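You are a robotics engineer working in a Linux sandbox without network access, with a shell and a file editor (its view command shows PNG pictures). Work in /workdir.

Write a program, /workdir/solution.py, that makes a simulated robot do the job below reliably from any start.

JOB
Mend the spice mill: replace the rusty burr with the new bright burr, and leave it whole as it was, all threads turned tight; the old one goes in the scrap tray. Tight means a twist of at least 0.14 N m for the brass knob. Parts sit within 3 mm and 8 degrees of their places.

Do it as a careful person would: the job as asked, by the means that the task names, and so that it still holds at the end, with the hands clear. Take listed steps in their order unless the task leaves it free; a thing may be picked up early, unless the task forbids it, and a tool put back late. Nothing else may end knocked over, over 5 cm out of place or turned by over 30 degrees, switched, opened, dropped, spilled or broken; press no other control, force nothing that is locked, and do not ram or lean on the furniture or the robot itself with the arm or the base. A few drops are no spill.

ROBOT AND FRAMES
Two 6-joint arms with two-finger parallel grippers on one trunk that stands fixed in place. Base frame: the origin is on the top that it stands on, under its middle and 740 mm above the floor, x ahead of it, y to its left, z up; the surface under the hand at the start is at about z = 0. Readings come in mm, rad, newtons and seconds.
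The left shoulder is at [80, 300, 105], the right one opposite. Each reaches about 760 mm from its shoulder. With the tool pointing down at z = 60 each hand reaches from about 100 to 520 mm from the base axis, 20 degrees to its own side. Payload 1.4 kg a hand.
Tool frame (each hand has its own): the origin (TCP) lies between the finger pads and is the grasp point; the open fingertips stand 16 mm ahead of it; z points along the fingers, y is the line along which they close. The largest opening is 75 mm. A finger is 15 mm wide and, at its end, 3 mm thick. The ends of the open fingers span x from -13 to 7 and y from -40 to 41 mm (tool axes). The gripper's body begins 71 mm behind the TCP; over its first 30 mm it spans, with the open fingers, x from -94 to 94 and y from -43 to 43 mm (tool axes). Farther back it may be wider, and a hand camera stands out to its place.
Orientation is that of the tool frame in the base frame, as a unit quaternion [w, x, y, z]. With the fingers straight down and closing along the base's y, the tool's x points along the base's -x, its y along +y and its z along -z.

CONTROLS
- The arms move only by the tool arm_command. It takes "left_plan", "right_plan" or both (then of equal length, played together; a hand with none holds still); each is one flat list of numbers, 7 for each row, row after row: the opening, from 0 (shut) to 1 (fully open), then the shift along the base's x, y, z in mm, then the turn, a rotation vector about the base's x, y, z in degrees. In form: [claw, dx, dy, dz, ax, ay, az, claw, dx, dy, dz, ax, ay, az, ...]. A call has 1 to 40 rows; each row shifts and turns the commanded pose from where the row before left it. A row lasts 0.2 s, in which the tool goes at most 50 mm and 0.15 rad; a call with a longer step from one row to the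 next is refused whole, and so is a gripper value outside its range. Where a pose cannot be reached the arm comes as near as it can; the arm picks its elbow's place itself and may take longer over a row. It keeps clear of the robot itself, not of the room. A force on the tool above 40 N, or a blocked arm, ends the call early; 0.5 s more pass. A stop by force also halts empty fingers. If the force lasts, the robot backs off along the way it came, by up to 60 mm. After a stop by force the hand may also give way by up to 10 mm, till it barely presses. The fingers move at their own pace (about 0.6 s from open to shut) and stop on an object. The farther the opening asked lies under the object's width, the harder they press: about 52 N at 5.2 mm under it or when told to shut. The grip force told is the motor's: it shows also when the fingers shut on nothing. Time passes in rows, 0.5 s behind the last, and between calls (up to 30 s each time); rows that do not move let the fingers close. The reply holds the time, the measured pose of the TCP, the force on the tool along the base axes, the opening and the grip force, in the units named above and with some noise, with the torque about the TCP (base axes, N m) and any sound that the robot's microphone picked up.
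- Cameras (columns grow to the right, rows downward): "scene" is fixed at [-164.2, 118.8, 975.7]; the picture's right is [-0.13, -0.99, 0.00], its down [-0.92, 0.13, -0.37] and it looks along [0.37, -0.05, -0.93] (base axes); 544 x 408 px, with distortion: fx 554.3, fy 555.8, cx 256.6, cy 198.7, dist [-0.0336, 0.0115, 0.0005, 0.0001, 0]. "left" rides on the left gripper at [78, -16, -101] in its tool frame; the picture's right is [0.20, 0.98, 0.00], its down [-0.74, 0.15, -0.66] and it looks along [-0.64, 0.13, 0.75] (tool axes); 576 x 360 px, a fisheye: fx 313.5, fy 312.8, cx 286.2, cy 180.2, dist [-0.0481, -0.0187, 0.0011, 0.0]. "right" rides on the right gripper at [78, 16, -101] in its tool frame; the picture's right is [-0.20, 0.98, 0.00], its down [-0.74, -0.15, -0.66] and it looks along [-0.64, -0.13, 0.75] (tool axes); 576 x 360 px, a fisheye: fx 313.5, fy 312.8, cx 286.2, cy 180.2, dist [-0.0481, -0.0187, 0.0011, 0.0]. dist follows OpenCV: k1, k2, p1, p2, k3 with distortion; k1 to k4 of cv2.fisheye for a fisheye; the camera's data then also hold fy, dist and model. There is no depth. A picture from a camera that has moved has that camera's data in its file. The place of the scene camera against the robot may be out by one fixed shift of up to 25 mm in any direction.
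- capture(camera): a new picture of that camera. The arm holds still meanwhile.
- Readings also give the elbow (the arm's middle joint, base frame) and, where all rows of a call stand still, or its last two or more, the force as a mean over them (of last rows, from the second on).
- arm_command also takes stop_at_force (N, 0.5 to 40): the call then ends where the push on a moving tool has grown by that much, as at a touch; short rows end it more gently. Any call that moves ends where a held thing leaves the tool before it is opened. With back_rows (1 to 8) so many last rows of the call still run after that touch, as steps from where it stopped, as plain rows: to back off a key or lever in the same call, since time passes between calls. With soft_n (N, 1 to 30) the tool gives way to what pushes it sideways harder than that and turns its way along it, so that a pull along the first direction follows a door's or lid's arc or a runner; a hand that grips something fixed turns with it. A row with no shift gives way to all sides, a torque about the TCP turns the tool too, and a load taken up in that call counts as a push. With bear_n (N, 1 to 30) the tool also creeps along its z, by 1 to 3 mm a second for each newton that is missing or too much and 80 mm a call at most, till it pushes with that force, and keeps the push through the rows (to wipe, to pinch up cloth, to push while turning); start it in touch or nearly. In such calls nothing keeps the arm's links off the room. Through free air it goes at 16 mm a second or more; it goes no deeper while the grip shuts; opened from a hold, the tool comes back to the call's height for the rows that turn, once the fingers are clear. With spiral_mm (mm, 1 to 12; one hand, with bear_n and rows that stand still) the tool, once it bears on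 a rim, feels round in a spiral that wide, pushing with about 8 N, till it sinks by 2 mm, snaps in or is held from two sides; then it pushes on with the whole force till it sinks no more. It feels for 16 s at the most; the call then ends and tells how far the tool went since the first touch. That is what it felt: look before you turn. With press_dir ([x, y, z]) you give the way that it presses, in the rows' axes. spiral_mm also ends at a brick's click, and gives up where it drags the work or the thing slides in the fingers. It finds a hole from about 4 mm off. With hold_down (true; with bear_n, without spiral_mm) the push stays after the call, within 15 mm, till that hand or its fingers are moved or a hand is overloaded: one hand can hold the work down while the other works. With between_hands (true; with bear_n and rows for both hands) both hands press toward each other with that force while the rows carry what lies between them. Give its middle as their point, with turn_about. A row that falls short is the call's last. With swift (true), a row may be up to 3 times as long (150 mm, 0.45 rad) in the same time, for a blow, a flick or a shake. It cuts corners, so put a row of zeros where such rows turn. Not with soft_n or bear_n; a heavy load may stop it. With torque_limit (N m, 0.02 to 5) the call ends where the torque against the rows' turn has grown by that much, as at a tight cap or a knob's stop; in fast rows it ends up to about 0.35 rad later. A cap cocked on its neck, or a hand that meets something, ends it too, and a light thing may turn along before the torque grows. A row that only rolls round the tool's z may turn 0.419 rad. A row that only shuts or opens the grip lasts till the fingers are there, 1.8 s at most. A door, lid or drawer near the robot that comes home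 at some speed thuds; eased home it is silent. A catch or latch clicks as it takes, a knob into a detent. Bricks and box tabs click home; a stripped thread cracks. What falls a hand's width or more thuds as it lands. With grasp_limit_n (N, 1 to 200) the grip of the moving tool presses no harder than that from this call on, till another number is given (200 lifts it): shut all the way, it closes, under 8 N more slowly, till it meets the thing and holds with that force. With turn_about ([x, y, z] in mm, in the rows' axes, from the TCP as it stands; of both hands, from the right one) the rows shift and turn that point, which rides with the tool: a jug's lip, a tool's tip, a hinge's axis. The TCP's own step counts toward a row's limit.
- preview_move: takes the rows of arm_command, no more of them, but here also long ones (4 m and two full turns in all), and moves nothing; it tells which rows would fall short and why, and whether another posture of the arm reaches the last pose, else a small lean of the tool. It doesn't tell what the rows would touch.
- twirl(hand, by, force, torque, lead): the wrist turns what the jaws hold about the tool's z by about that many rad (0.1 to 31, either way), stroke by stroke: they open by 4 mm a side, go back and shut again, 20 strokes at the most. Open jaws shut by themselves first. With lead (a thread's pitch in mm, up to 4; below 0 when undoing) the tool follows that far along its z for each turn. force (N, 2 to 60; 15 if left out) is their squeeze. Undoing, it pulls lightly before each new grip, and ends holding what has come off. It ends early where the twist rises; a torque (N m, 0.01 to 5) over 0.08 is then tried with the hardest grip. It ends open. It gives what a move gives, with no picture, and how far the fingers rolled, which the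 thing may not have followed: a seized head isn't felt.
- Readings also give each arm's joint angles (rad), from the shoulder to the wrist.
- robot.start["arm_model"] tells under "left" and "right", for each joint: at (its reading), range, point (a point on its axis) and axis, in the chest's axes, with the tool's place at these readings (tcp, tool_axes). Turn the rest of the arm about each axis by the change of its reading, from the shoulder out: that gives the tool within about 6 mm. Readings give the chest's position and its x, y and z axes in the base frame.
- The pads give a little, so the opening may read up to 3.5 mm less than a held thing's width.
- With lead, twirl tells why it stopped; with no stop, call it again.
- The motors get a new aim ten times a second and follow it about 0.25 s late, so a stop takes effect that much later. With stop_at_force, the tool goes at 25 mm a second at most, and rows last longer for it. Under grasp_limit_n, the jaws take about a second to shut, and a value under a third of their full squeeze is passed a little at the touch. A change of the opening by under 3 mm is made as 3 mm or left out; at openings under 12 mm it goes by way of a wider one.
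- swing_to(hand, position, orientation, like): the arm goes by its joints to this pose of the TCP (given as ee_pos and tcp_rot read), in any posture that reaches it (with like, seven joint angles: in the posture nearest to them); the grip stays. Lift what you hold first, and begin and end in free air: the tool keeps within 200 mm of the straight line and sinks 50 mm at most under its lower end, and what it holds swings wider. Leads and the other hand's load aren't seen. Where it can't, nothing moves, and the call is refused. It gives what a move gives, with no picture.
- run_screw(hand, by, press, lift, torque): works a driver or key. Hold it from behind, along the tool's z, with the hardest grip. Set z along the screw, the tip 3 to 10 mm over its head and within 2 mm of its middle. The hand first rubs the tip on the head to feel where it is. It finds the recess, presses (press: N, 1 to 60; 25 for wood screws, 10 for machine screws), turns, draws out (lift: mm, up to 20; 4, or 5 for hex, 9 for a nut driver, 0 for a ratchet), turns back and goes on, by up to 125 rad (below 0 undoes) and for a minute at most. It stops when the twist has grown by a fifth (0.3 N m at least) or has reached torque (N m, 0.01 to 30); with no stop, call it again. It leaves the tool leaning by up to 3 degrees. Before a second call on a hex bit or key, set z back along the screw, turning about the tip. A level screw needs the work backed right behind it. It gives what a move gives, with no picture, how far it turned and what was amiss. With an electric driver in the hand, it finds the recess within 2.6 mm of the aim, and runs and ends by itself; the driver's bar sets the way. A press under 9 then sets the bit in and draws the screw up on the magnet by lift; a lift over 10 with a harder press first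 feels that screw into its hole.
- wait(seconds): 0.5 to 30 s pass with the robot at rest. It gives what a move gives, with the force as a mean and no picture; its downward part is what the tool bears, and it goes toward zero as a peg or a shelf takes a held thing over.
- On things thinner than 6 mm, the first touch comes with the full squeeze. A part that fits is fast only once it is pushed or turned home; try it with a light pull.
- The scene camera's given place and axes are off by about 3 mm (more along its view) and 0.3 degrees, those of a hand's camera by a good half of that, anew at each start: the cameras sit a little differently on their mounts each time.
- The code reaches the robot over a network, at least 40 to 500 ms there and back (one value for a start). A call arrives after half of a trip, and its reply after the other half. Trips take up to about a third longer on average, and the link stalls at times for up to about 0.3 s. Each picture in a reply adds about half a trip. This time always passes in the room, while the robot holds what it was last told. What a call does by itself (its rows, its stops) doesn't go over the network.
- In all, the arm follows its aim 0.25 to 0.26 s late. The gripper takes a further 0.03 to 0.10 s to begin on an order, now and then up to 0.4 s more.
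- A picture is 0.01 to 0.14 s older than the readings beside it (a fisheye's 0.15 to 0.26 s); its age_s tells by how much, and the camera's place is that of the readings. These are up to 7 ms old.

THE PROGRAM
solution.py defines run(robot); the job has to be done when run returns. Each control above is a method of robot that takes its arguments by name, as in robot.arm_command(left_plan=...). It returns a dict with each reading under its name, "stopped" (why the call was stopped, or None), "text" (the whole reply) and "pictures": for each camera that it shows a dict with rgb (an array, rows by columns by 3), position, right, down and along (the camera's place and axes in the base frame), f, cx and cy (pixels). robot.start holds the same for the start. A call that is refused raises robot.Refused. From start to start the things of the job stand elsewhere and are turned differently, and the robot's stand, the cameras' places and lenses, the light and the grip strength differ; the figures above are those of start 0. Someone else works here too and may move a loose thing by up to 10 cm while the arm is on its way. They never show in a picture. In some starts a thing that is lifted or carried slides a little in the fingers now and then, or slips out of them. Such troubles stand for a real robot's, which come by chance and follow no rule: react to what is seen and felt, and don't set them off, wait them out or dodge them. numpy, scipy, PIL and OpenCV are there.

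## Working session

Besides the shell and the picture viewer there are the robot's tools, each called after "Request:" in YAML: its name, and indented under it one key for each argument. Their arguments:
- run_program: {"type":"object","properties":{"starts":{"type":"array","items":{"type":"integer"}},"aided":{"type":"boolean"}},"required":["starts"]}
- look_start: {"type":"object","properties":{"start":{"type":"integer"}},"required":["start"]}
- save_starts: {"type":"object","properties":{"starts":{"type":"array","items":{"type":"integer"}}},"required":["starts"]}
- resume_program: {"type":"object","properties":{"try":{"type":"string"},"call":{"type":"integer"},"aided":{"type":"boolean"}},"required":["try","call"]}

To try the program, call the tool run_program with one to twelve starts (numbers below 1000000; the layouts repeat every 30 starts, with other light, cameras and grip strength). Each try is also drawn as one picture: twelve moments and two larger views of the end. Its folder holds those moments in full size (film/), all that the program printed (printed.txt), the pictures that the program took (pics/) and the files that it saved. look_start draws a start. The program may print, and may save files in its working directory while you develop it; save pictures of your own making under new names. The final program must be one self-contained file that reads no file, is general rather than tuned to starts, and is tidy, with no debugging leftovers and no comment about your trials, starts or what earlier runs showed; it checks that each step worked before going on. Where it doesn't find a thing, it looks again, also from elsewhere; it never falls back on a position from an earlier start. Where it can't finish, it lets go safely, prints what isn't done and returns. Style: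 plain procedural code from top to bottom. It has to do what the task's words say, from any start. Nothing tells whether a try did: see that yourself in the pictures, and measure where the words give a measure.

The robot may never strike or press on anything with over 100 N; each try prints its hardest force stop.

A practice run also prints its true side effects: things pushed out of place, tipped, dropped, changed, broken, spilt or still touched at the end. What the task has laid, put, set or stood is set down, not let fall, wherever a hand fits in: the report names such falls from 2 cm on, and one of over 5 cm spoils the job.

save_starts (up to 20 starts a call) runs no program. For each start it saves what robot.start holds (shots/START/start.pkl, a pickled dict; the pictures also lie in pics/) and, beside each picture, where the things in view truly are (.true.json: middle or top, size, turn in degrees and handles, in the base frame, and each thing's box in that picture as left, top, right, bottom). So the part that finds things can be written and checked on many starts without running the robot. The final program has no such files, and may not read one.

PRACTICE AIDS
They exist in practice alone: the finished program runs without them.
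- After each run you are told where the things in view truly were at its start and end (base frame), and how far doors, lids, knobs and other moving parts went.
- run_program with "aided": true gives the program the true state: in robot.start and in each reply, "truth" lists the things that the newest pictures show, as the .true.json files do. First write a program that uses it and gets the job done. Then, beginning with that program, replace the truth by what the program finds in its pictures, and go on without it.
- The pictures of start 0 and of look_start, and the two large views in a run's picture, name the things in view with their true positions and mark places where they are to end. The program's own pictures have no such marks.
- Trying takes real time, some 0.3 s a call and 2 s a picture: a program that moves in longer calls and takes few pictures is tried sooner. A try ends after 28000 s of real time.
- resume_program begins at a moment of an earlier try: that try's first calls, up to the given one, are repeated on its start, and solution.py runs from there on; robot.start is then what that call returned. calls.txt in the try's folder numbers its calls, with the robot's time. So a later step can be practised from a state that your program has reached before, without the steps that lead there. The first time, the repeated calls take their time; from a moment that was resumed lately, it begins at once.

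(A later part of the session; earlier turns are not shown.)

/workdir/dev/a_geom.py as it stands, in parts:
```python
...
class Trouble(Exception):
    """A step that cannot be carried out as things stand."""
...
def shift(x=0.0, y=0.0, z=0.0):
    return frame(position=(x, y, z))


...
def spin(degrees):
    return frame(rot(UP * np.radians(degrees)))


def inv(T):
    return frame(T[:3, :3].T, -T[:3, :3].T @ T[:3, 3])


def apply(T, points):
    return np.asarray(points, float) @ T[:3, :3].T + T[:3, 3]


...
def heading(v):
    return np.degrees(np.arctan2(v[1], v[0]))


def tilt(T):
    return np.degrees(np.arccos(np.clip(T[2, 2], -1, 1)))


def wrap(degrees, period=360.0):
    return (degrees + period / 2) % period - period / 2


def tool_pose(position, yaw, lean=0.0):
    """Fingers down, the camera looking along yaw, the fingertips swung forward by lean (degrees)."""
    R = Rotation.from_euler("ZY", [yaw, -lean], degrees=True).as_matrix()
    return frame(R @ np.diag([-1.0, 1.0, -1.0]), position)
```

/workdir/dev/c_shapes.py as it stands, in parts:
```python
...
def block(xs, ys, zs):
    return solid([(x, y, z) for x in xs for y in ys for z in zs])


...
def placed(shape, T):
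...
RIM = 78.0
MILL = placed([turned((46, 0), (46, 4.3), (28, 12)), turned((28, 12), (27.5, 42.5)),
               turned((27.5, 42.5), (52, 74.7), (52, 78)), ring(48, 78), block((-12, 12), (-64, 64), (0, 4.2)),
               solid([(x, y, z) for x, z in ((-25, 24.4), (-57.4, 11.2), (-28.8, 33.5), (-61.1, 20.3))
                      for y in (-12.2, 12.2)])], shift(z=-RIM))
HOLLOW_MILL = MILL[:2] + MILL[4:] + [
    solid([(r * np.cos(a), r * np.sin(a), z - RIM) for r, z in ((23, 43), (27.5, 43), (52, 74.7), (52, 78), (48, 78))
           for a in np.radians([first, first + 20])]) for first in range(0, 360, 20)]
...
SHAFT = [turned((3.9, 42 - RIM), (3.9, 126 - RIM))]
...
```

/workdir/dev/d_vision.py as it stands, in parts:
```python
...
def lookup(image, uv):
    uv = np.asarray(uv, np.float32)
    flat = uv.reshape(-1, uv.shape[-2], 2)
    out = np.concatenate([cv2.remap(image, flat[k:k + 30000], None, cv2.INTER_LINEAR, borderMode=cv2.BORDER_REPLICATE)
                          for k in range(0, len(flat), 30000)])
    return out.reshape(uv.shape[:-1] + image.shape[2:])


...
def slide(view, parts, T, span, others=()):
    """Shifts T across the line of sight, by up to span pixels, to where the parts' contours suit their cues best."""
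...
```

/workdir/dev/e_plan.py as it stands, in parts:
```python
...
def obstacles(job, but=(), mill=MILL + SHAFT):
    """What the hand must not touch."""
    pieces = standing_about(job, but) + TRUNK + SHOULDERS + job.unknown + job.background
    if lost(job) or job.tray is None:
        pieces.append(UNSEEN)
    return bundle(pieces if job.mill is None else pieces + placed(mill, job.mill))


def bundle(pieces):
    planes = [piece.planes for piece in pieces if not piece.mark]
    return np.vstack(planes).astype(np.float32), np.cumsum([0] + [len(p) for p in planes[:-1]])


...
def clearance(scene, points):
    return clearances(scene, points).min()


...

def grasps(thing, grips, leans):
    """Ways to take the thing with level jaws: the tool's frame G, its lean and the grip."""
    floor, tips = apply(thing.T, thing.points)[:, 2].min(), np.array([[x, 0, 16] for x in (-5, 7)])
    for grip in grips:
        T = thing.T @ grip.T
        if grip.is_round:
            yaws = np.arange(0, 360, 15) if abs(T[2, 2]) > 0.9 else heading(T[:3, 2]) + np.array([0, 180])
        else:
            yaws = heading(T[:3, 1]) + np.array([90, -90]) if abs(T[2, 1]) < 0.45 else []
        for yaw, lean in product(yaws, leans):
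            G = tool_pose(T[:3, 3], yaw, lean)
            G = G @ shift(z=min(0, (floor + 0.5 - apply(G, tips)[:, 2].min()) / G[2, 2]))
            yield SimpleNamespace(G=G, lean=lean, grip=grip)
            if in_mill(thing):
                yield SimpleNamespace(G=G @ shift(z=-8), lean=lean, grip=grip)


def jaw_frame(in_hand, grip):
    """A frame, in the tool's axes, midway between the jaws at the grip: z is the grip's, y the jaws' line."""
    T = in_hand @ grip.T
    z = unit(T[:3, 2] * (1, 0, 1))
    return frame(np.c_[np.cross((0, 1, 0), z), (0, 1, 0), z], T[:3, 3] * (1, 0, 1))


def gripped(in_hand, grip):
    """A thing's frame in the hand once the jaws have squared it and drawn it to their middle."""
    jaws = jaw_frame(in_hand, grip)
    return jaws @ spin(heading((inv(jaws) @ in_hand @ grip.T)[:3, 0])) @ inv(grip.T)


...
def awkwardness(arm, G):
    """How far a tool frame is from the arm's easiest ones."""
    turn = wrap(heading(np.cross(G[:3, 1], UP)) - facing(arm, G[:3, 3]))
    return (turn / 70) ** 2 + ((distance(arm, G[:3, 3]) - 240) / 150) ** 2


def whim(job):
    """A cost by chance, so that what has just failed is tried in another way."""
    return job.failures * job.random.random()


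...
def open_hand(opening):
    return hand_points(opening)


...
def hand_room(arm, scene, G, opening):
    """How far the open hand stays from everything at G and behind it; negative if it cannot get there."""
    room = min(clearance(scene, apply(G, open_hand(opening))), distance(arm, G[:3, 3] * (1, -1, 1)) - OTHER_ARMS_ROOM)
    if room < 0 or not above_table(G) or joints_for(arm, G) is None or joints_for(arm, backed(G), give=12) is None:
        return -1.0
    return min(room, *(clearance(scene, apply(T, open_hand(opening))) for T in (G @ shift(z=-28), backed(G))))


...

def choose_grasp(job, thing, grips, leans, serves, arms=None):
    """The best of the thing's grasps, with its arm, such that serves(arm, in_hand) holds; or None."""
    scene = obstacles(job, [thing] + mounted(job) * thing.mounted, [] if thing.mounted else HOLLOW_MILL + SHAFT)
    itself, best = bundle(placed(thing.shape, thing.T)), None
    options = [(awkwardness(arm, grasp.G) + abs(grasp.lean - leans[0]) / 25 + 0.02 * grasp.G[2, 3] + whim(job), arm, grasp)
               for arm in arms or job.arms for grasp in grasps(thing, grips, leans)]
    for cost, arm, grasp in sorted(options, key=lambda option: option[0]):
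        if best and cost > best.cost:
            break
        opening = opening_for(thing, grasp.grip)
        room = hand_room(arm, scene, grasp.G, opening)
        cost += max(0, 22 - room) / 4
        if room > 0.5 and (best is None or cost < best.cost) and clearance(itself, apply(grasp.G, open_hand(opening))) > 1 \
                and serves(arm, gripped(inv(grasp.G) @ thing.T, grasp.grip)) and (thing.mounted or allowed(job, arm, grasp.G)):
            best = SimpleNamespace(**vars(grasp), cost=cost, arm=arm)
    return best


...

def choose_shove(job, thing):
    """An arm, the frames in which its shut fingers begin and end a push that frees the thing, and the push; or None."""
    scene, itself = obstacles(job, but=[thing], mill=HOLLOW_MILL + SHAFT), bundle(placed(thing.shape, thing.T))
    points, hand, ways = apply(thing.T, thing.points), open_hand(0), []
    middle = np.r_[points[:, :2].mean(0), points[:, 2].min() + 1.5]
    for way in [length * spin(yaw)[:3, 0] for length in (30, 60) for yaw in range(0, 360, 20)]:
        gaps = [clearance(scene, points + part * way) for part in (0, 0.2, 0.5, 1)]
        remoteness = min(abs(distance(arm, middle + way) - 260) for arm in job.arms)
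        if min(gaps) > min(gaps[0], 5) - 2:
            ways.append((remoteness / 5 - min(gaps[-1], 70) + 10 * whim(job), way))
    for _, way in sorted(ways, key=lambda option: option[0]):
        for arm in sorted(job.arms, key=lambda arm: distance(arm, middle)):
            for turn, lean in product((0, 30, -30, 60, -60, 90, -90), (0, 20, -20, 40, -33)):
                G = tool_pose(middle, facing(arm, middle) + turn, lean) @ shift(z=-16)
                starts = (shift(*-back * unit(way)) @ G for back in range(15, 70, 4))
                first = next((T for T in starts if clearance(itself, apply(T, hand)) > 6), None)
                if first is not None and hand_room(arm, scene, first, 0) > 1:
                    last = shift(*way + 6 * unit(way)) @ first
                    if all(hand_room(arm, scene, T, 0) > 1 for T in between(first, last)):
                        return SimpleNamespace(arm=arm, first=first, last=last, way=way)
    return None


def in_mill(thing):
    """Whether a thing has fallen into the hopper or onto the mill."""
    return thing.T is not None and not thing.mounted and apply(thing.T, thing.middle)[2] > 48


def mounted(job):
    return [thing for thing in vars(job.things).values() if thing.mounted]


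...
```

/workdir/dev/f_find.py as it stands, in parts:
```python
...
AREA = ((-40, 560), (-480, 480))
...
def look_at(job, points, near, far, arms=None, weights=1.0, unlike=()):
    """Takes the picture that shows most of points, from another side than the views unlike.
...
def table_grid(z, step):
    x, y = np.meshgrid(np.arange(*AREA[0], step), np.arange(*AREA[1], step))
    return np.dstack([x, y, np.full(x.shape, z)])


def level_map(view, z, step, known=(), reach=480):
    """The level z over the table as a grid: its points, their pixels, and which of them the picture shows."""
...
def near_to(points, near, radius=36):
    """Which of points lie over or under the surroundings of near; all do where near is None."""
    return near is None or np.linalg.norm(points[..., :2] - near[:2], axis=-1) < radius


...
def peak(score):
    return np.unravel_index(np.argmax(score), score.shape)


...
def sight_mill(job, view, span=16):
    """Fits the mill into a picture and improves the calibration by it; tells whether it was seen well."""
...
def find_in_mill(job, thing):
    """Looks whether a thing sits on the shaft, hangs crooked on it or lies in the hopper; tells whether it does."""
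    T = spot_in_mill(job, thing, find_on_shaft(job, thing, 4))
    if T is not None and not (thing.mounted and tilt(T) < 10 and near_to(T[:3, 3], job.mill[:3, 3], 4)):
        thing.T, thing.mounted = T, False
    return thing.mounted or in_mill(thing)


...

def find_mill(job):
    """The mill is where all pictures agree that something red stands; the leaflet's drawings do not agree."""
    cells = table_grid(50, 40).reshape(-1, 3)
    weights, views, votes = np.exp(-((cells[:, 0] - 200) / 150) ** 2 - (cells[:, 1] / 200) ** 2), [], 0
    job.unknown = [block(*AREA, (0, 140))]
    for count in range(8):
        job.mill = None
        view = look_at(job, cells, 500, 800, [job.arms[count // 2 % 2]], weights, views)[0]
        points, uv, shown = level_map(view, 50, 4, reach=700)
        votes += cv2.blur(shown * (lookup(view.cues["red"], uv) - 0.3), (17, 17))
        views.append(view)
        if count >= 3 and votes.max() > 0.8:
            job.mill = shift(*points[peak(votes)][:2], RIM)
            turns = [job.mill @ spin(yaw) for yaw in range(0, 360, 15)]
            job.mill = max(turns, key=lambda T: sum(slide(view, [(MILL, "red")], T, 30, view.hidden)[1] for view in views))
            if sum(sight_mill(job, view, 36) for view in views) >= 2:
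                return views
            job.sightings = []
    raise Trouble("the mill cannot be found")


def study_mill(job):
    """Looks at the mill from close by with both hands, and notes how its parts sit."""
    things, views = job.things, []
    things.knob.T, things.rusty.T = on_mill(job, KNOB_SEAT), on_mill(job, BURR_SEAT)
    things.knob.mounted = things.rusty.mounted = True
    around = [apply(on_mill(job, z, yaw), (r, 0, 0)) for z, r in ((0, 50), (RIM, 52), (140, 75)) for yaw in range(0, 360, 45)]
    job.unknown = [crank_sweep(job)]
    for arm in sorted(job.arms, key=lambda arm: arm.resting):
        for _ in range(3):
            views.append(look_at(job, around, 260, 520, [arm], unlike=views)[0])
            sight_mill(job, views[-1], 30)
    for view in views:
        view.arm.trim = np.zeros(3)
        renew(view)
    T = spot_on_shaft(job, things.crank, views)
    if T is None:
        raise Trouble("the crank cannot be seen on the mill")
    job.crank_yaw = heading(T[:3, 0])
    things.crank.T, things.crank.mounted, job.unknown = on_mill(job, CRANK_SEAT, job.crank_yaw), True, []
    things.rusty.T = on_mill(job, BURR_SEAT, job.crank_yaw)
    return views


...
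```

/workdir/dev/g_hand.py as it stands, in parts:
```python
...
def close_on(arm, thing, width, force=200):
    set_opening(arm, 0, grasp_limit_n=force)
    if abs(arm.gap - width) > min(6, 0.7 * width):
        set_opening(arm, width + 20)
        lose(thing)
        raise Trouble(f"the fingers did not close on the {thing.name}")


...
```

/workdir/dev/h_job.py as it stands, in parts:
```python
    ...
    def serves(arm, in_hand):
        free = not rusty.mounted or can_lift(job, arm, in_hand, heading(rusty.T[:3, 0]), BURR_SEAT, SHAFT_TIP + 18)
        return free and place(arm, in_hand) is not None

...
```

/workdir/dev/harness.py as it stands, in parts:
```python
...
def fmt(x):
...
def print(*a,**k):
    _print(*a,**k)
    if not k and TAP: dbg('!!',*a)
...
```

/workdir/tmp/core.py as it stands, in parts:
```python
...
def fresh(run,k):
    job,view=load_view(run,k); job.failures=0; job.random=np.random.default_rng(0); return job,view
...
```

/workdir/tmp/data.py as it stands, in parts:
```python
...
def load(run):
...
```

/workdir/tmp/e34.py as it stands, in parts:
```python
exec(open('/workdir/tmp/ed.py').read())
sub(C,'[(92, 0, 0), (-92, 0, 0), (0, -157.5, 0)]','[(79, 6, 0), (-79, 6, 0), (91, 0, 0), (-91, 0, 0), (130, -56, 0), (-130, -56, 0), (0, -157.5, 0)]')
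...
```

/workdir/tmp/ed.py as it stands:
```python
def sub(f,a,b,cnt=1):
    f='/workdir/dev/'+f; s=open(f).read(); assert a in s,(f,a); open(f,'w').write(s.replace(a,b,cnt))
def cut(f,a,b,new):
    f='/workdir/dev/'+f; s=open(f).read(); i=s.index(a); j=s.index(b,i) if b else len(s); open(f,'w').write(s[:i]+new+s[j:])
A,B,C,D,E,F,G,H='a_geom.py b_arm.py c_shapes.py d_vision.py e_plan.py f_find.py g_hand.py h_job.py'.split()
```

View /workdir/tmp/m.png

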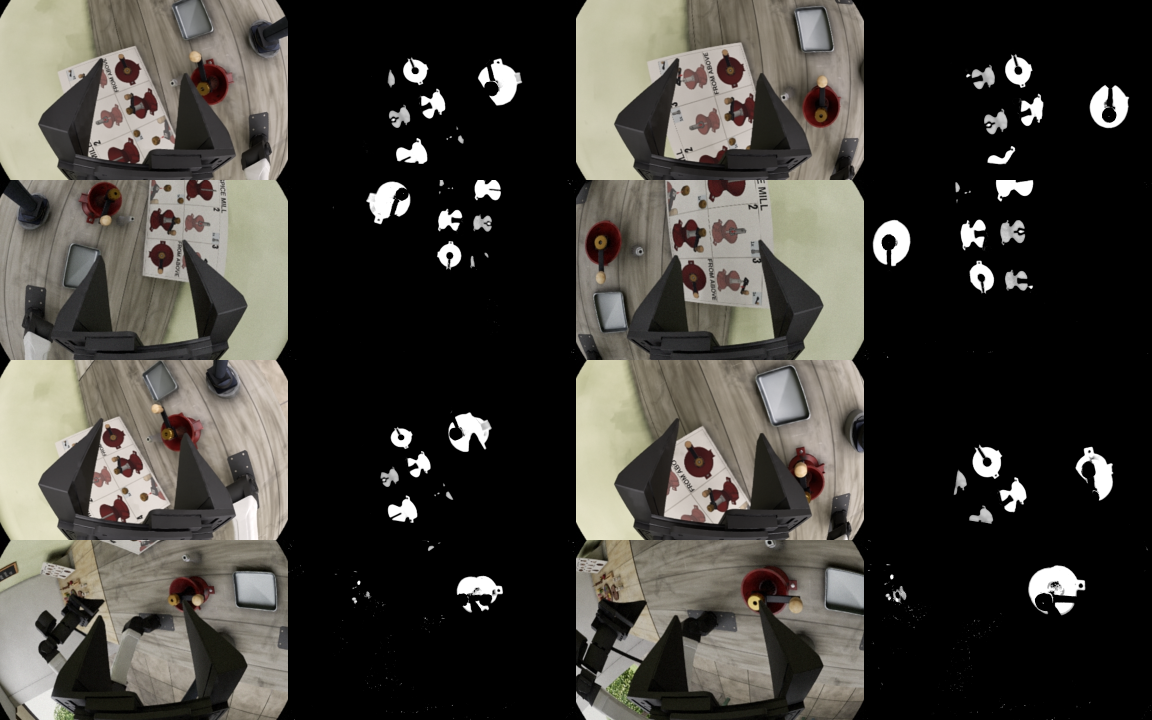

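```bash
cd /workdir && cat > tmp/e35.py <<'E'
exec(open('/workdir/tmp/ed.py').read())
cut(F,'def find_mill(job)','def study_mill','''def mill_at(job, views, spot):
    """Tries the mill's shape on the pictures at spot, and tells whether it suits; a drawing of the mill does not."""
    turns = [shift(*spot[:2], RIM) @ spin(yaw) for yaw in range(0, 360, 15)]
    job.mill = max(turns, key=lambda T: sum(slide(view, [(MILL, "red")], T, 30, view.hidden)[1] for view in views))
    if sum(sight_mill(job, view, 36) for view in views) < 2:
        job.mill, job.sightings = None, []
    return job.mill is not None


def find_mill(job):
    """Looks for the mill where the pictures agree that something broad and red stands; gives the pictures."""
    cells = table_grid(50, 40).reshape(-1, 3)
    weights, views, votes = np.exp(-((cells[:, 0] - 200) / 150) ** 2 - (cells[:, 1] / 200) ** 2), [], 0
    job.mill, job.unknown = None, [block(*AREA, (0, 140))]
    for count in range(8):
        views.append(look_at(job, cells, 500, 800, [job.arms[count // 2 % 2]], weights, views)[0])
        points, uv, shown = level_map(views[-1], 50, 4, reach=700)
        votes += cv2.blur(shown * (lookup(views[-1].cues["red"], uv) - 0.3), (23, 23))
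        untried = votes * (count >= 3)
        while untried.max() > 0.6:
            spot = points[peak(untried)]
            if mill_at(job, views, spot):
                return views
            untried[near_to(points, spot, 80)] = 0
    raise Trouble("the mill cannot be found")


''')
cut(E,'def grasps(','def jaw_frame','''def grasps(thing, grips, leans):
    """Ways to take the thing with level jaws: the tool's frame G, its lean and the grip.

    In the hopper the fingertips may also pinch it from any side.
    """
    floor, tips = apply(thing.T, thing.points)[:, 2].min(), np.array([[x, 0, 16] for x in (-5, 7)])
    for grip in grips:
        T = thing.T @ grip.T
        if grip.is_round:
            yaws = heading(T[:3, 2]) + np.arange(0, 360, 15 if abs(T[2, 2]) > 0.9 or in_mill(thing) else 180)
        else:
            yaws = heading(T[:3, 1]) + np.array([90, -90]) if abs(T[2, 1]) < 0.62 else []
        for yaw, lean, back in product(yaws, leans, (0, 5, 10) if in_mill(thing) else (0,)):
            G = tool_pose(T[:3, 3], yaw, lean)
            G = G @ shift(z=min(-back, (floor + 0.5 - apply(G, tips)[:, 2].min()) / G[2, 2]))
            yield SimpleNamespace(G=G, lean=lean, grip=grip)


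''')
cut(E,'def choose_grasp','def choose_shove','''def closes_freely(scene, itself, G, opening, width):
    """Whether the open fingers pass the thing itself, and meet nothing else as they close."""
    return clearance(itself, apply(G, open_hand(opening))) > 1 and all(
        clearance(scene, apply(G, open_hand(gap))) > -0.5 for gap in (width, (opening + width) / 2))


def choose_grasp(job, thing, grips, leans, serves, arms=None):
    """The best of the thing's grasps, with its arm, such that serves(arm, in_hand) holds; or None."""
    scene = obstacles(job, [thing] + mounted(job) * thing.mounted, [] if thing.mounted else HOLLOW_MILL + SHAFT)
    itself, best = bundle(placed(thing.shape, thing.T)), None
    options = [(awkwardness(arm, grasp.G) + abs(grasp.lean - leans[0]) / 25 + 0.02 * grasp.G[2, 3] + whim(job), arm, grasp)
               for arm in arms or job.arms for grasp in grasps(thing, grips, leans)]
    for cost, arm, grasp in sorted(options, key=lambda option: option[0]):
        if best and cost > best.cost:
            break
        opening = opening_for(thing, grasp.grip)
        room = hand_room(arm, scene, grasp.G, opening)
        cost += max(0, 22 - room) / (1.5 if in_mill(thing) else 4)
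        if (room > 0.5 and (best is None or cost < best.cost)
                and closes_freely(scene, itself, grasp.G, opening, grasp.grip.width)
                and serves(arm, gripped(inv(grasp.G) @ thing.T, grasp.grip))
                and (thing.mounted or allowed(job, arm, grasp.G))):
            best = SimpleNamespace(**vars(grasp), cost=cost, arm=arm)
    return best


def opening_for(thing, grip):
    return grip.width + (9 if in_mill(thing) else 20)


''')
sub(G,'if abs(arm.gap - width) > min(6, 0.7 * width):','if abs(arm.gap - width) > min(18 if in_mill(thing) else 6, 0.7 * width):')
sub(F,'''    if T is not None and not (thing.mounted and tilt(T) < 10 and near_to(T[:3, 3], job.mill[:3, 3], 4)):''','''    if T is None or not (thing.mounted and tilt(T) < 10 and near_to(T[:3, 3], job.mill[:3, 3], 4)):''')
E
python3 tmp/e35.py; cat > tmp/c22.py <<'E'
exec(open('/workdir/tmp/core.py').read())
allowed=lambda *a:True
for run,k in [('041_start332',42),('041_start335',41),('041_start336',19),('041_start330',19)]:
    job,v=fresh(run,k); th=job.things.knob; th.T=pickle.load(open(f'/workdir/tmp/T_{run}.pkl','rb')); job.unknown=[]
    P=apply(inv(job.mill),apply(th.T,np.vstack([p.corners for p in th.shape]))); r=np.hypot(P[:,0],P[:,1]); z=P[:,2]+78
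    k=np.argmax(r-(23+(z-43)*25/35)); print('wall pen',(r-(23+(z-43)*25/35)).max().round(1),r[k].round(1),z[k].round(1),end=' ')
    g=choose_grasp(job,th,th.grips,(0,15,-15,30,-30,44),lambda *_:True); print(run,fmt(g), g and (apply(inv(g.G),apply(th.T,(0,0,12))).round(),wrap(heading(-g.G[:3,0])-heading(th.T[:3,3]-job.mill[:3,3])).round()))
E
python3 tmp/c22.py; cat tmp/c14.out
```

```text
wall pen 0.7 39.7 65.5 041_start332 left c17.7 [205  29  81] [-8.9 30. ] (array([ 0.,  0., 10.]), np.float64(-167.0))
wall pen 3.5 34.4 54.1 041_start335 None None
wall pen -0.4 39.4 66.6 041_start336 right c19.4 [214 134  83] [144.3  15. ] (array([ 0.,  0., 10.]), np.float64(-27.0))
wall pen -2.4 38.0 67.5 041_start330 left c15.7 [115 101  86] [-37.5  15. ] (array([ 0.,  0., 10.]), np.float64(179.0))
```

```bash
cd /workdir; cat tmp/c14.out | tail -60; ls dev tmp | head -120; wc -l dev/*.py; pgrep -af python | head
```

```text
dev:
a_geom.py
b_arm.py
c_shapes.py
d_vision.py
e_plan.py
ex1.py
ex10.py
ex11.py
ex12.py
ex13.py
ex14.py
ex15.py
ex16.py
ex17.py
ex18.py
ex2.py
ex3.py
ex4.py
ex5.py
ex6.py
ex7.py
ex8.py
ex9.py
f_find.py
g_hand.py
h_job.py
harness.py
lib0.py
vis0.py

tmp:
T_041_start330.pkl
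T_041_start332.pkl
T_041_start335.pkl
T_041_start336.pkl
a.png
a1.py
a10.py
a11.py
a12.py
a13.py
a14.py
a2.py
a3.py
a4.py
a5.py
a6.py
a7.py
a8.py
a9.py
an2.py
an4.py
b.png
b1.py
b2.py
b3.py
b4.py
b5.py
ba0.pkl
ba0.py
ba1.py
brights.pkl
c1.py
c10.py
c11.py
c12.py
c13.py
c14.out
c14.pkl
c14.py
c14_crank.pkl
c15.py
c2.py
c20.py
c21.py
c22.py
c23.py
c24.py
c25.py
c26.py
c27.py
c28.py
c29.py
c3.pkl
c3.py
c4.py
c5.pkl
c5.py
c6.py
c7.py
c8.py
c9.py
claims
cmd.py
core.py
data.py
det.py
dim.py
e1.py
e10.py
e11.py
e12.py
e13.py
e14.py
e15.py
e16.py
e17.py
e2.py
e3.py
e30.py
e31.py
e32.py
e33.py
e34.py
e35.py
e4.py
e5.py
e6.py
e7.py
    81 dev/a_geom.py
   238 dev/b_arm.py
   135 dev/c_shapes.py
   274 dev/d_vision.py
   304 dev/e_plan.py
    17 dev/ex1.py
    24 dev/ex10.py
    22 dev/ex11.py
    16 dev/ex12.py
    26 dev/ex13.py
    37 dev/ex14.py
    23 dev/ex15.py
     9 dev/ex16.py
    12 dev/ex17.py
    34 dev/ex18.py
    25 dev/ex2.py
    16 dev/ex3.py
    23 dev/ex4.py
    21 dev/ex5.py
    15 dev/ex6.py
    26 dev/ex7.py
    60 dev/ex8.py
    24 dev/ex9.py
   481 dev/f_find.py
   232 dev/g_hand.py
   427 dev/h_job.py
    98 dev/harness.py
    35 dev/lib0.py
    79 dev/vis0.py
  2814 total
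```

```bash
cd /workdir; cat dev/a_geom.py dev/b_arm.py dev/c_shapes.py
```

```text
from bisect import insort
from functools import lru_cache
from itertools import islice, product
from types import SimpleNamespace

import cv2
import numpy as np
from scipy.optimize import least_squares
from scipy.spatial import ConvexHull, KDTree
from scipy.spatial.transform import Rotation

UP = np.array([0.0, 0.0, 1.0])


class Trouble(Exception):
    """A step that cannot be carried out as things stand."""


# ---------------------------------------------------------------- frames (mm, rad)

def frame(rotation=np.eye(3), position=(0, 0, 0)):
    T = np.eye(4)
    T[:3, :3], T[:3, 3] = rotation, position
    return T


def shift(x=0.0, y=0.0, z=0.0):
    return frame(position=(x, y, z))


def rot(vector):
    return cv2.Rodrigues(np.asarray(vector, float))[0]


def rotvec(rotation):
    return Rotation.from_matrix(rotation).as_rotvec()


def spin(degrees):
    return frame(rot(UP * np.radians(degrees)))


def inv(T):
    return frame(T[:3, :3].T, -T[:3, :3].T @ T[:3, 3])


def apply(T, points):
    return np.asarray(points, float) @ T[:3, :3].T + T[:3, 3]


def unit(v):
    return v / (np.linalg.norm(v, axis=-1, keepdims=True) + 1e-12)


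def difference(A, B):
    """Shift and turn, in the outer axes, that take frame A to frame B."""
    return np.r_[B[:3, 3] - A[:3, 3], rotvec(B[:3, :3] @ A[:3, :3].T)]


def displaced(T, d):
    return frame(rot(d[3:]) @ T[:3, :3], T[:3, 3] + d[:3])


def heading(v):
    return np.degrees(np.arctan2(v[1], v[0]))


def tilt(T):
    return np.degrees(np.arccos(np.clip(T[2, 2], -1, 1)))


def wrap(degrees, period=360.0):
    return (degrees + period / 2) % period - period / 2


def tool_pose(position, yaw, lean=0.0):
    """Fingers down, the camera looking along yaw, the fingertips swung forward by lean (degrees)."""
    R = Rotation.from_euler("ZY", [yaw, -lean], degrees=True).as_matrix()
    return frame(R @ np.diag([-1.0, 1.0, -1.0]), position)


# ---------------------------------------------------------------- the arms

MOVING = [0, 1, 3, 4, 5, 6]
DEAD_BAND = np.radians([[-0.35, -1.0, -1.15, -0.75, -0.75, -0.9], [0.4, 0.6, 0.65, 0.75, 0.75, 0.9]])
STIFFNESS = np.array([80.0, 80.0, 80.0, 10.0, 10.0, 7.0])
FULL_GAP, LEAST_ELBOW = 75.0, 0.45
CAMERA_MOUNT = {"left": frame(rot([-0.5994, -0.4881, 1.3039]), (77.8, -16.1, -101.2)),
                "right": frame(rot([-0.5152, -0.6325, 1.6899]), (77.5, 15.9, -100.4))}


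def new_arm(robot, side):
    model = robot.start["arm_model"][side]
    chest = np.array(robot.start["chest position"])
    arm = SimpleNamespace(
        robot=robot, side=side,
        at=np.array(model["at"])[MOVING], limits=np.array(model["range"])[MOVING],
        points=np.array(model["point"])[MOVING] + chest, axes=unit(np.array(model["axis"])[MOVING]),
        tool=frame(Rotation.from_matrix(np.array(model["tool_axes"]).T).as_matrix(), model["tcp"] + chest),
        offsets=np.zeros(6), sag=np.zeros(6), opening=FULL_GAP,
        mount=CAMERA_MOUNT[side], trim=np.zeros(3), load=None, resting=False)
    arm.limits[2, 0] = LEAST_ELBOW
    take_reading(arm, robot.start)
    arm.aim = forward(arm, arm.q)[0]
    return arm


def forward(arm, q):
    """The tool's frame and the Jacobian at joint angles q."""
    T = np.eye(4)
    axes, points = [], []
    for axis, point, angle in zip(arm.axes, arm.points, q - arm.at):
        axes.append(T[:3, :3] @ axis)
        points.append(apply(T, point))
        R = rot(axis * angle)
        T = T @ frame(R, point - R @ point)
    T = T @ arm.tool
    return T, np.vstack([np.cross(axes, T[:3, 3] - np.array(points)).T, np.array(axes).T])


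def inverse(arm, T, q, low=-np.inf, high=np.inf):
    """Joint angles from q on that give the frame T, and by how much (mm, degrees) they miss it.

    Where a joint meets its limit, the tool's place is kept and its orientation gives way.
    """
    scale = np.array([1, 1, 1, 25, 25, 25])
    for _ in range(40):
        now, J = forward(arm, q)
        error = difference(now, T)
        J = J * scale[:, None]
        for _ in range(2):
            step = np.linalg.solve(J.T @ J + 4 * np.eye(6), J.T @ (error * scale))
            J[:, ((q <= low) & (step < 0)) | ((q >= high) & (step > 0))] = 0
        if np.abs(step).max() < 1e-4:
            break
        q = np.clip(q + step * min(1.0, 0.4 / np.abs(step).max()), low, high)
    return q, np.linalg.norm(error[:3]), np.degrees(np.linalg.norm(error[3:]))


def take_reading(arm, reply):
    w, x, y, z = reply[arm.side + "_tcp_rot"]
    read = frame(Rotation.from_quat([x, y, z, w]).as_matrix(), reply[arm.side + "_ee_pos"])
    arm.q = inverse(arm, read, np.array(reply[arm.side + "_joint angles"])[MOVING])[0]
    arm.gap = reply[arm.side + "_finger_gap"]
    arm.twist = reply[arm.side + "_wrist_torque"][2]
    arm.reply = reply


def pose(arm, q=None):
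    """Where the tool truly is, by the calibration so far."""
    return shift(*arm.trim) @ forward(arm, (arm.q if q is None else q) + arm.offsets)[0]


def facing(arm, point):
    return heading(point[:2] - arm.points[0][:2])


def distance(arm, point):
    return np.linalg.norm(point[:2] - arm.points[0][:2])


def joints_for(arm, T, near=None, give=0.5):
    """Motor angles that truly put the tool at T, leaning by at most give degrees, or None."""
    if near is None:
        near = np.array([np.radians(facing(arm, T[:3, 3])) * arm.axes[0][2], 0.0, 1.8, 1.2, 1.57, 0.0])
    low, high = (arm.limits + (0.035, -0.035)).T + arm.offsets
    q, off, lean = inverse(arm, shift(*-arm.trim) @ T, near + arm.offsets, low, high)
    return q - arm.offsets if off < 3 and lean < give else None


def deflection(arm):
    """How far each joint's aim lies ahead of it: the part that friction takes up, and the part that presses."""
    ahead = inverse(arm, arm.aim, arm.q)[0] - arm.q - arm.sag
    slack = np.clip(ahead, *DEAD_BAND)
    return slack, ahead - slack


def rows_to(arm, aims):
    """Rows that take the commanded pose through the joint angles aims."""
    rows, last = [], arm.aim
    for q in aims:
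        wanted = forward(arm, np.clip(q + arm.sag, arm.limits[:, 0] + 0.008, arm.limits[:, 1] - 0.008))[0]
        step, last = difference(last, wanted), wanted
        parts = int(max(np.linalg.norm(step[:3]) / 48, np.linalg.norm(step[3:]) / 0.145)) + 1
        rows += [[arm.opening / FULL_GAP, *step[:3] / parts, *np.degrees(step[3:]) / parts]] * parts
    return rows


def leading(arm, path):
    """The aims that draw the joints along path: each leads its joint by the dead band."""
    aims, slack = [], deflection(arm)[0]
    for last, q in zip([arm.q, *path], path):
        slack = np.clip(slack + 10 * (q - last), *DEAD_BAND)
        aims.append(q + slack)
    return np.array(aims)


def send(arm, rows, **options):
    """Plays rows; tells whether they were cut short. A load that has left the fingers is given up."""
    for first in range(0, len(rows), 40):
        part = np.array(rows[first:first + 40], float)
        take_reading(arm, arm.robot.arm_command(**{arm.side + "_plan": part.ravel().tolist()}, **options))
        stopped, load = bool(arm.reply["stopped"]) or "out of reach" in arm.reply["text"], arm.load
        for row in part:
            arm.aim = displaced(arm.aim, np.r_[row[1:4], np.radians(row[4:])])
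        if stopped:
            arm.aim = forward(arm, arm.q)[0]
        if load and (arm.gap < load.width - 8 or "left the tool" in arm.reply["text"]):
            load.T, load.last_seen, load.mounted, arm.load = None, pose(arm)[:3, 3], False, None
            raise Trouble(f"the {load.name} slipped out of the fingers")
        if stopped:
            return True
    return False


def preview(arm, path):
    """What the robot says against a joint path."""
    frames = [arm.aim] + [forward(arm, q + arm.sag)[0] for q in path]
    steps = np.array([difference(A, B) for A, B in zip(frames, frames[1:])])
    rows = np.c_[np.ones(len(steps)), steps[:, :3], np.degrees(steps[:, 3:])]
    return arm.robot.preview_move(**{arm.side + "_plan": rows.ravel().tolist()})["text"]


def still(arm, count=1):
    return [[arm.opening / FULL_GAP, 0, 0, 0, 0, 0, 0]] * count


def glide(arm, aims):
    """Moves through free air, or back again if it is stopped; learns from where the joints come to rest how they sag."""
    way = np.array([arm.q, *aims])
    if send(arm, rows_to(arm, aims) + still(arm)):
        send(arm, rows_to(arm, way[:np.argmin(np.abs(way - arm.q).max(1)) + 1][::-1]) + still(arm))
        raise Trouble(f"the {arm.side} arm was stopped on its way")
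    arm.sag = np.clip(arm.sag + deflection(arm)[1], -0.04, 0.04)


def follow(arm, path):
    glide(arm, leading(arm, within_reach(arm, path)))


def trace(arm, frames, start=None, give=8.0):
    """Joint path through frames, or None if it leaves the arm's reach."""
    path = [arm.q if start is None else start]
    for T in frames:
        path.append(joints_for(arm, T, path[-1], give))
        if path[-1] is None:
            return None
    return path[1:]


def between(A, B, stride=25.0):
    """Frames on the straight way from A to B."""
    d = difference(A, B)
    count = int(max(np.linalg.norm(d[:3]) / stride, np.linalg.norm(d[3:]) / min(0.1, stride / 200))) + 1
    return [displaced(A, d * k / count) for k in range(1, count + 1)]


def within_reach(arm, path):
    if path is None:
        raise Trouble(f"a place is out of the {arm.side} arm's reach")
    return path


def nudge(arm, q):
    """A small, slow correction toward the joint angles q."""
    (slack, strain), way, middle = deflection(arm), q - arm.q, DEAD_BAND.mean(0)
    edge = np.where(way > 0, DEAD_BAND[1], DEAD_BAND[0])
    first = arm.q + slack + strain
    last = arm.q + np.where(np.abs(way) > 0.002, 0.9 * way + 0.95 * edge, middle + 0.6 * (slack - middle))
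    glide(arm, [first + (last - first) * part for part in (0.44, 0.75, 0.94, 1.0)])


def move(arm, T, within=None, stride=25.0, give=8.0):
    """Straight move through free air; within (mm) asks for corrections till the tool is that near."""
    before, stalls = np.inf, 0
    for attempt in range(7):
        path = within_reach(arm, trace(arm, between(pose(arm), T, stride), give=give))
        error = difference(pose(arm), pose(arm, path[-1]))
        size = max(np.linalg.norm(error[:3]), 80 * np.linalg.norm(error[3:]))
        stalls += size > max(2.0, 0.8 * before)
        if (attempt and within is None) or (within and size < within + 0.1 * attempt) or stalls > 1:
            return
        if size < 8:
            nudge(arm, path[-1])
        else:
            follow(arm, path)
        before = size


def push(arm, stages, **options):
    """Leads the tool through stages, (frame, force, rows), while it bears on what it touches with that force."""
    frames, forces, before, last = [], [], pose(arm), np.zeros(3)
    for T, force, count in stages:
        for part in np.arange(1, count + 1) / count:
            frames.append(displaced(before, difference(before, T) * part))
            forces.append(last + (force - last) * part)
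        before, last = T, force
    path = within_reach(arm, trace(arm, frames))
    fading = np.maximum(1 - np.arange(1, len(path) + 1) / stages[0][2], 0)
    leads = np.array([forward(arm, q)[1][:3].T @ force / 1000 / STIFFNESS for q, force in zip(path, forces)])
    aims = leading(arm, path) + leads + fading[:, None] * deflection(arm)[1]
    return send(arm, rows_to(arm, aims) + still(arm), **options)


def bearing(arm):
    """How far below the tool its aim lies, friction apart."""
    return pose(arm)[2, 3] - pose(arm, arm.q + deflection(arm)[1])[2, 3]


def relax(arm):
    """Stops bearing on whatever the tool touches."""
    send(arm, rows_to(arm, [arm.q + 0.5 * (deflection(arm)[0] + DEAD_BAND.mean(0))]) + still(arm, 2))


def set_opening(arm, opening, **options):
    arm.opening = opening
    send(arm, still(arm, 3), **options)


# ---------------------------------------------------------------- shapes, as unions of convex solids

def solid(points):
    points = np.asarray(points, float)
    return SimpleNamespace(corners=points, planes=np.unique(ConvexHull(points).equations.round(5), axis=0),
                           mark=np.ptp(points, axis=0).min() < 0.1)


def turned(*profile, at=(0, 0)):
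    """A solid of revolution from (radius, height) pairs."""
    a = np.arange(36) * np.pi / 18
    return solid(np.vstack([np.c_[at[0] + r * np.cos(a), at[1] + r * np.sin(a), np.full(36, z)]
                            for r, z in profile]))


def block(xs, ys, zs):
    return solid([(x, y, z) for x in xs for y in ys for z in zs])


def ring(radius, z):
    """A mark: an edge that lies on a face."""
    return turned((radius, z - 0.01), (radius, z))


def square(half, z, longer=0):
    return block((-half - longer, half + longer), (-half, half), (z - 0.01, z))


def placed(shape, T):
    out = []
    for piece in shape:
        normals = piece.planes[:, :3] @ T[:3, :3].T
        out.append(SimpleNamespace(corners=apply(T, piece.corners), mark=piece.mark,
                                   planes=np.c_[normals, piece.planes[:, 3] - normals @ T[:3, 3]]))
    return out


def scatter(shape):
    """Points on and in a shape's pieces."""
    corners = [piece.corners if len(piece.corners) <= 8 else piece.corners[::6] for piece in shape if not piece.mark]
    points = [(c[:, None] + (c - c[:, None]) * t).reshape(-1, 3) for c in corners for t in (0.25, 0.5)]
    return np.unique(np.vstack(points).round(1), axis=0)


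def gripper(gap):
    """Both fingers, then the body, in the tool's axes."""
    tip = np.array([[5.8, 0.1, 15.6], [6.4, 2.7, 15.7], [-4.6, 0.1, 15.6], [-4.6, 2.1, 15.6]])
    knee = np.array([[6.7, 7.5, -12.1], [6.7, 0.4, -12.1], [-17.8, 0.1, 1.1], [-17.8, 4.1, 1.1]])
    root = np.array([[7.3, 20.7, -45.2], [7, 22, -55], [7, 2, -55], [-52, 2.1, -41.1], [-52, 14, -41.1]])
    fingers = [solid((np.vstack(part) + (0, gap / 2, 0)) * (1, side, 1))
               for side in (1, -1) for part in ((tip, knee), (knee, root))]
    return fingers + [block((-90, 10), (-62, 62), (-100, -52))]


def hand_points(gap):
    """Points all over the hand, in the tool's axes: fingers, palm, wrist and camera."""
    webs = [solid([(x, side * (gap / 2 + y), z) for x, z in ((8, -57), (8, -42), (-50, -35), (-95, -57))
                   for y in (0, 30)]) for side in (1, -1)]
    return scatter(gripper(gap)[:4] + webs + [block((-95, 9), (-44, 44), (-100, -57)),
                                             block((-85, 0), (-45, 45), (-215, -100)),
                                             block((64, 100), (-32, 32), (-126, -88))])


# The mill's frame lies on its axis, level with the rim; its spout points along -x.
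RIM = 78.0
MILL = placed([turned((46, 0), (46, 4.3), (28, 12)), turned((28, 12), (27.5, 42.5)),
               turned((27.5, 42.5), (52, 74.7), (52, 78)), ring(48, 78), block((-12, 12), (-64, 64), (0, 4.2)),
               solid([(x, y, z) for x, z in ((-25, 24.4), (-57.4, 11.2), (-28.8, 33.5), (-61.1, 20.3))
                      for y in (-12.2, 12.2)])], shift(z=-RIM))
HOLLOW_MILL = MILL[:2] + MILL[4:] + [
    solid([(r * np.cos(a), r * np.sin(a), z - RIM) for r, z in ((23, 43), (27.5, 43), (52, 74.7), (52, 78), (48, 78))
           for a in np.radians([first, first + 20])]) for first in range(0, 360, 20)]
# The loose parts' frames lie on their axes, at their feet.
KNOB = [turned((14.9, 6), (14.9, 16.5), (13.3, 20)), turned((10, 0), (10, 6)), ring(13.1, 20), ring(4.35, 20),
        ring(9.9, 0), ring(4.35, 0), ring(14.8, 6)]
CRANK = [block((-14, 14), (-14, 14), (0, 8.2)), block((14, 77), (-6.8, 6.8), (0, 4.8)), square(7.7, 8.2),
         turned((5.2, 4.8), (11.9, 22.3), (11.9, 35), (4.8, 41), at=(70, 0))]
BURR = [turned((17.2, 0), (17.2, 5.5), (11.6, 24)), turned((11.1, 24), (11.1, 62)),
        block((-7.5, 7.5), (-7.5, 7.5), (62, 71.5)), ring(4.5, 71.5), square(7.4, 71.5), ring(11.1, 62), square(7.6, 62)]
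SHAFT = [turned((3.9, 42 - RIM), (3.9, 126 - RIM))]
TRAY = [square(46, 4.1, 15), square(49, 25, 15), block((-65, 65), (-50, -45), (0, 25)), block((-65, 65), (45, 50), (0, 25)),
        block((-65, -60), (-50, 50), (0, 25)), block((60, 65), (-50, 50), (0, 25))]
TRUNK = [turned((52, 0), (52, 40), (36, 110)), turned((24, 110), (24, 600))] + [
    piece for y in (300, -300) for piece in (block((22, 98), (y - 102, y + 102), (0, 12)), turned((52, 12), (52, 140), at=(60, y)))]
SHOULDERS = [turned((70, 0), (70, 150), at=(60, y)) for y in (300, -300)]
BURR_SEAT, CRANK_SEAT, KNOB_SEAT, SHAFT_TIP, TRAY_FLOOR = 42.0, 104.0, 114.0, 126.0, 4.0


def grip(point, width, is_round=True, across=False):
    """A place for the fingers: they close along its frame's y, or anyhow about its z where it is round."""
    return SimpleNamespace(T=frame(rot([np.pi / 2 * across, 0, 0]), point), width=width, is_round=is_round)


def new_thing(name, parts, seat, grips, spare_grips, rests):
    """A loose part of the mill.

    parts: (shape, colour cue) pairs; seat: the height of its foot in the mill;
    spare_grips: those that only serve to get it out of a narrow place;
    rests: the turns (degrees) from upright in which it stays lying.
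    """
    shape = [piece for part in parts for piece in part[0]]
    points = scatter(shape)
    return SimpleNamespace(name=name, parts=parts, shape=shape, points=points, middle=(points.min(0) + points.max(0)) / 2,
                           seat=seat, grips=grips, spare_grips=spare_grips,
                           rests=[frame(rot(np.radians(turn))) for turn in [(0, 0, 0), *rests]],
                           T=None, mounted=False, last_seen=None, in_hand=None, grip=None, width=None)


def new_things():
    burr = BURR_SEAT, [grip((0, 0, 48), 22), grip((0, 0, 57), 22)], [grip((0, 0, 5), 34), grip((0, 0, 34), 22), grip((0, 0, 78), 18)], [(0, 96.5, 0)]
    return SimpleNamespace(
        knob=new_thing("knob", [(KNOB, "brass")], KNOB_SEAT, [grip((0, 0, 12), 30)], [grip((0, 0, 10), 20, False, True)],
                       [(0, 47, 0), (0, 90, 0), (0, 180, 0)]),
        crank=new_thing("crank", [(CRANK[:3], "black"), (CRANK[3:], "wood")], CRANK_SEAT,
                        [grip((0, 0, 4), 28, False), grip((70, 0, 29), 24)],
                        [grip((0, 0, 4), 8, False, True), grip((36, 0, 2.4), 14, False)],
                        [(79, 6, 0), (-79, 6, 0), (91, 0, 0), (-91, 0, 0), (130, -56, 0), (-130, -56, 0), (0, -157.5, 0)]),
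        rusty=new_thing("rusty burr", [(BURR, "rust")], *burr),
        bright=new_thing("bright burr", [(BURR, "steel")], *burr))


def resting(thing, attitude, spot):
    """The frame of a thing that lies in that attitude with its middle over spot."""
    turn = frame(attitude[:3, :3])
    x, y, _ = apply(turn, thing.middle)
    return shift(*spot - np.array([x, y, apply(turn, thing.points)[:, 2].min()])) @ turn


def settled(thing, T, floor):
    """Where a thing comes to rest that is let go at T, close above the height floor."""
    turn = min((tilt(rest) - tilt(T) for rest in thing.rests), key=abs)
    attitude = frame(rot(unit(np.cross(UP, T[:3, 2])) * np.radians(turn))) @ T
    return resting(thing, attitude, np.r_[apply(T, thing.middle)[:2], floor])
```

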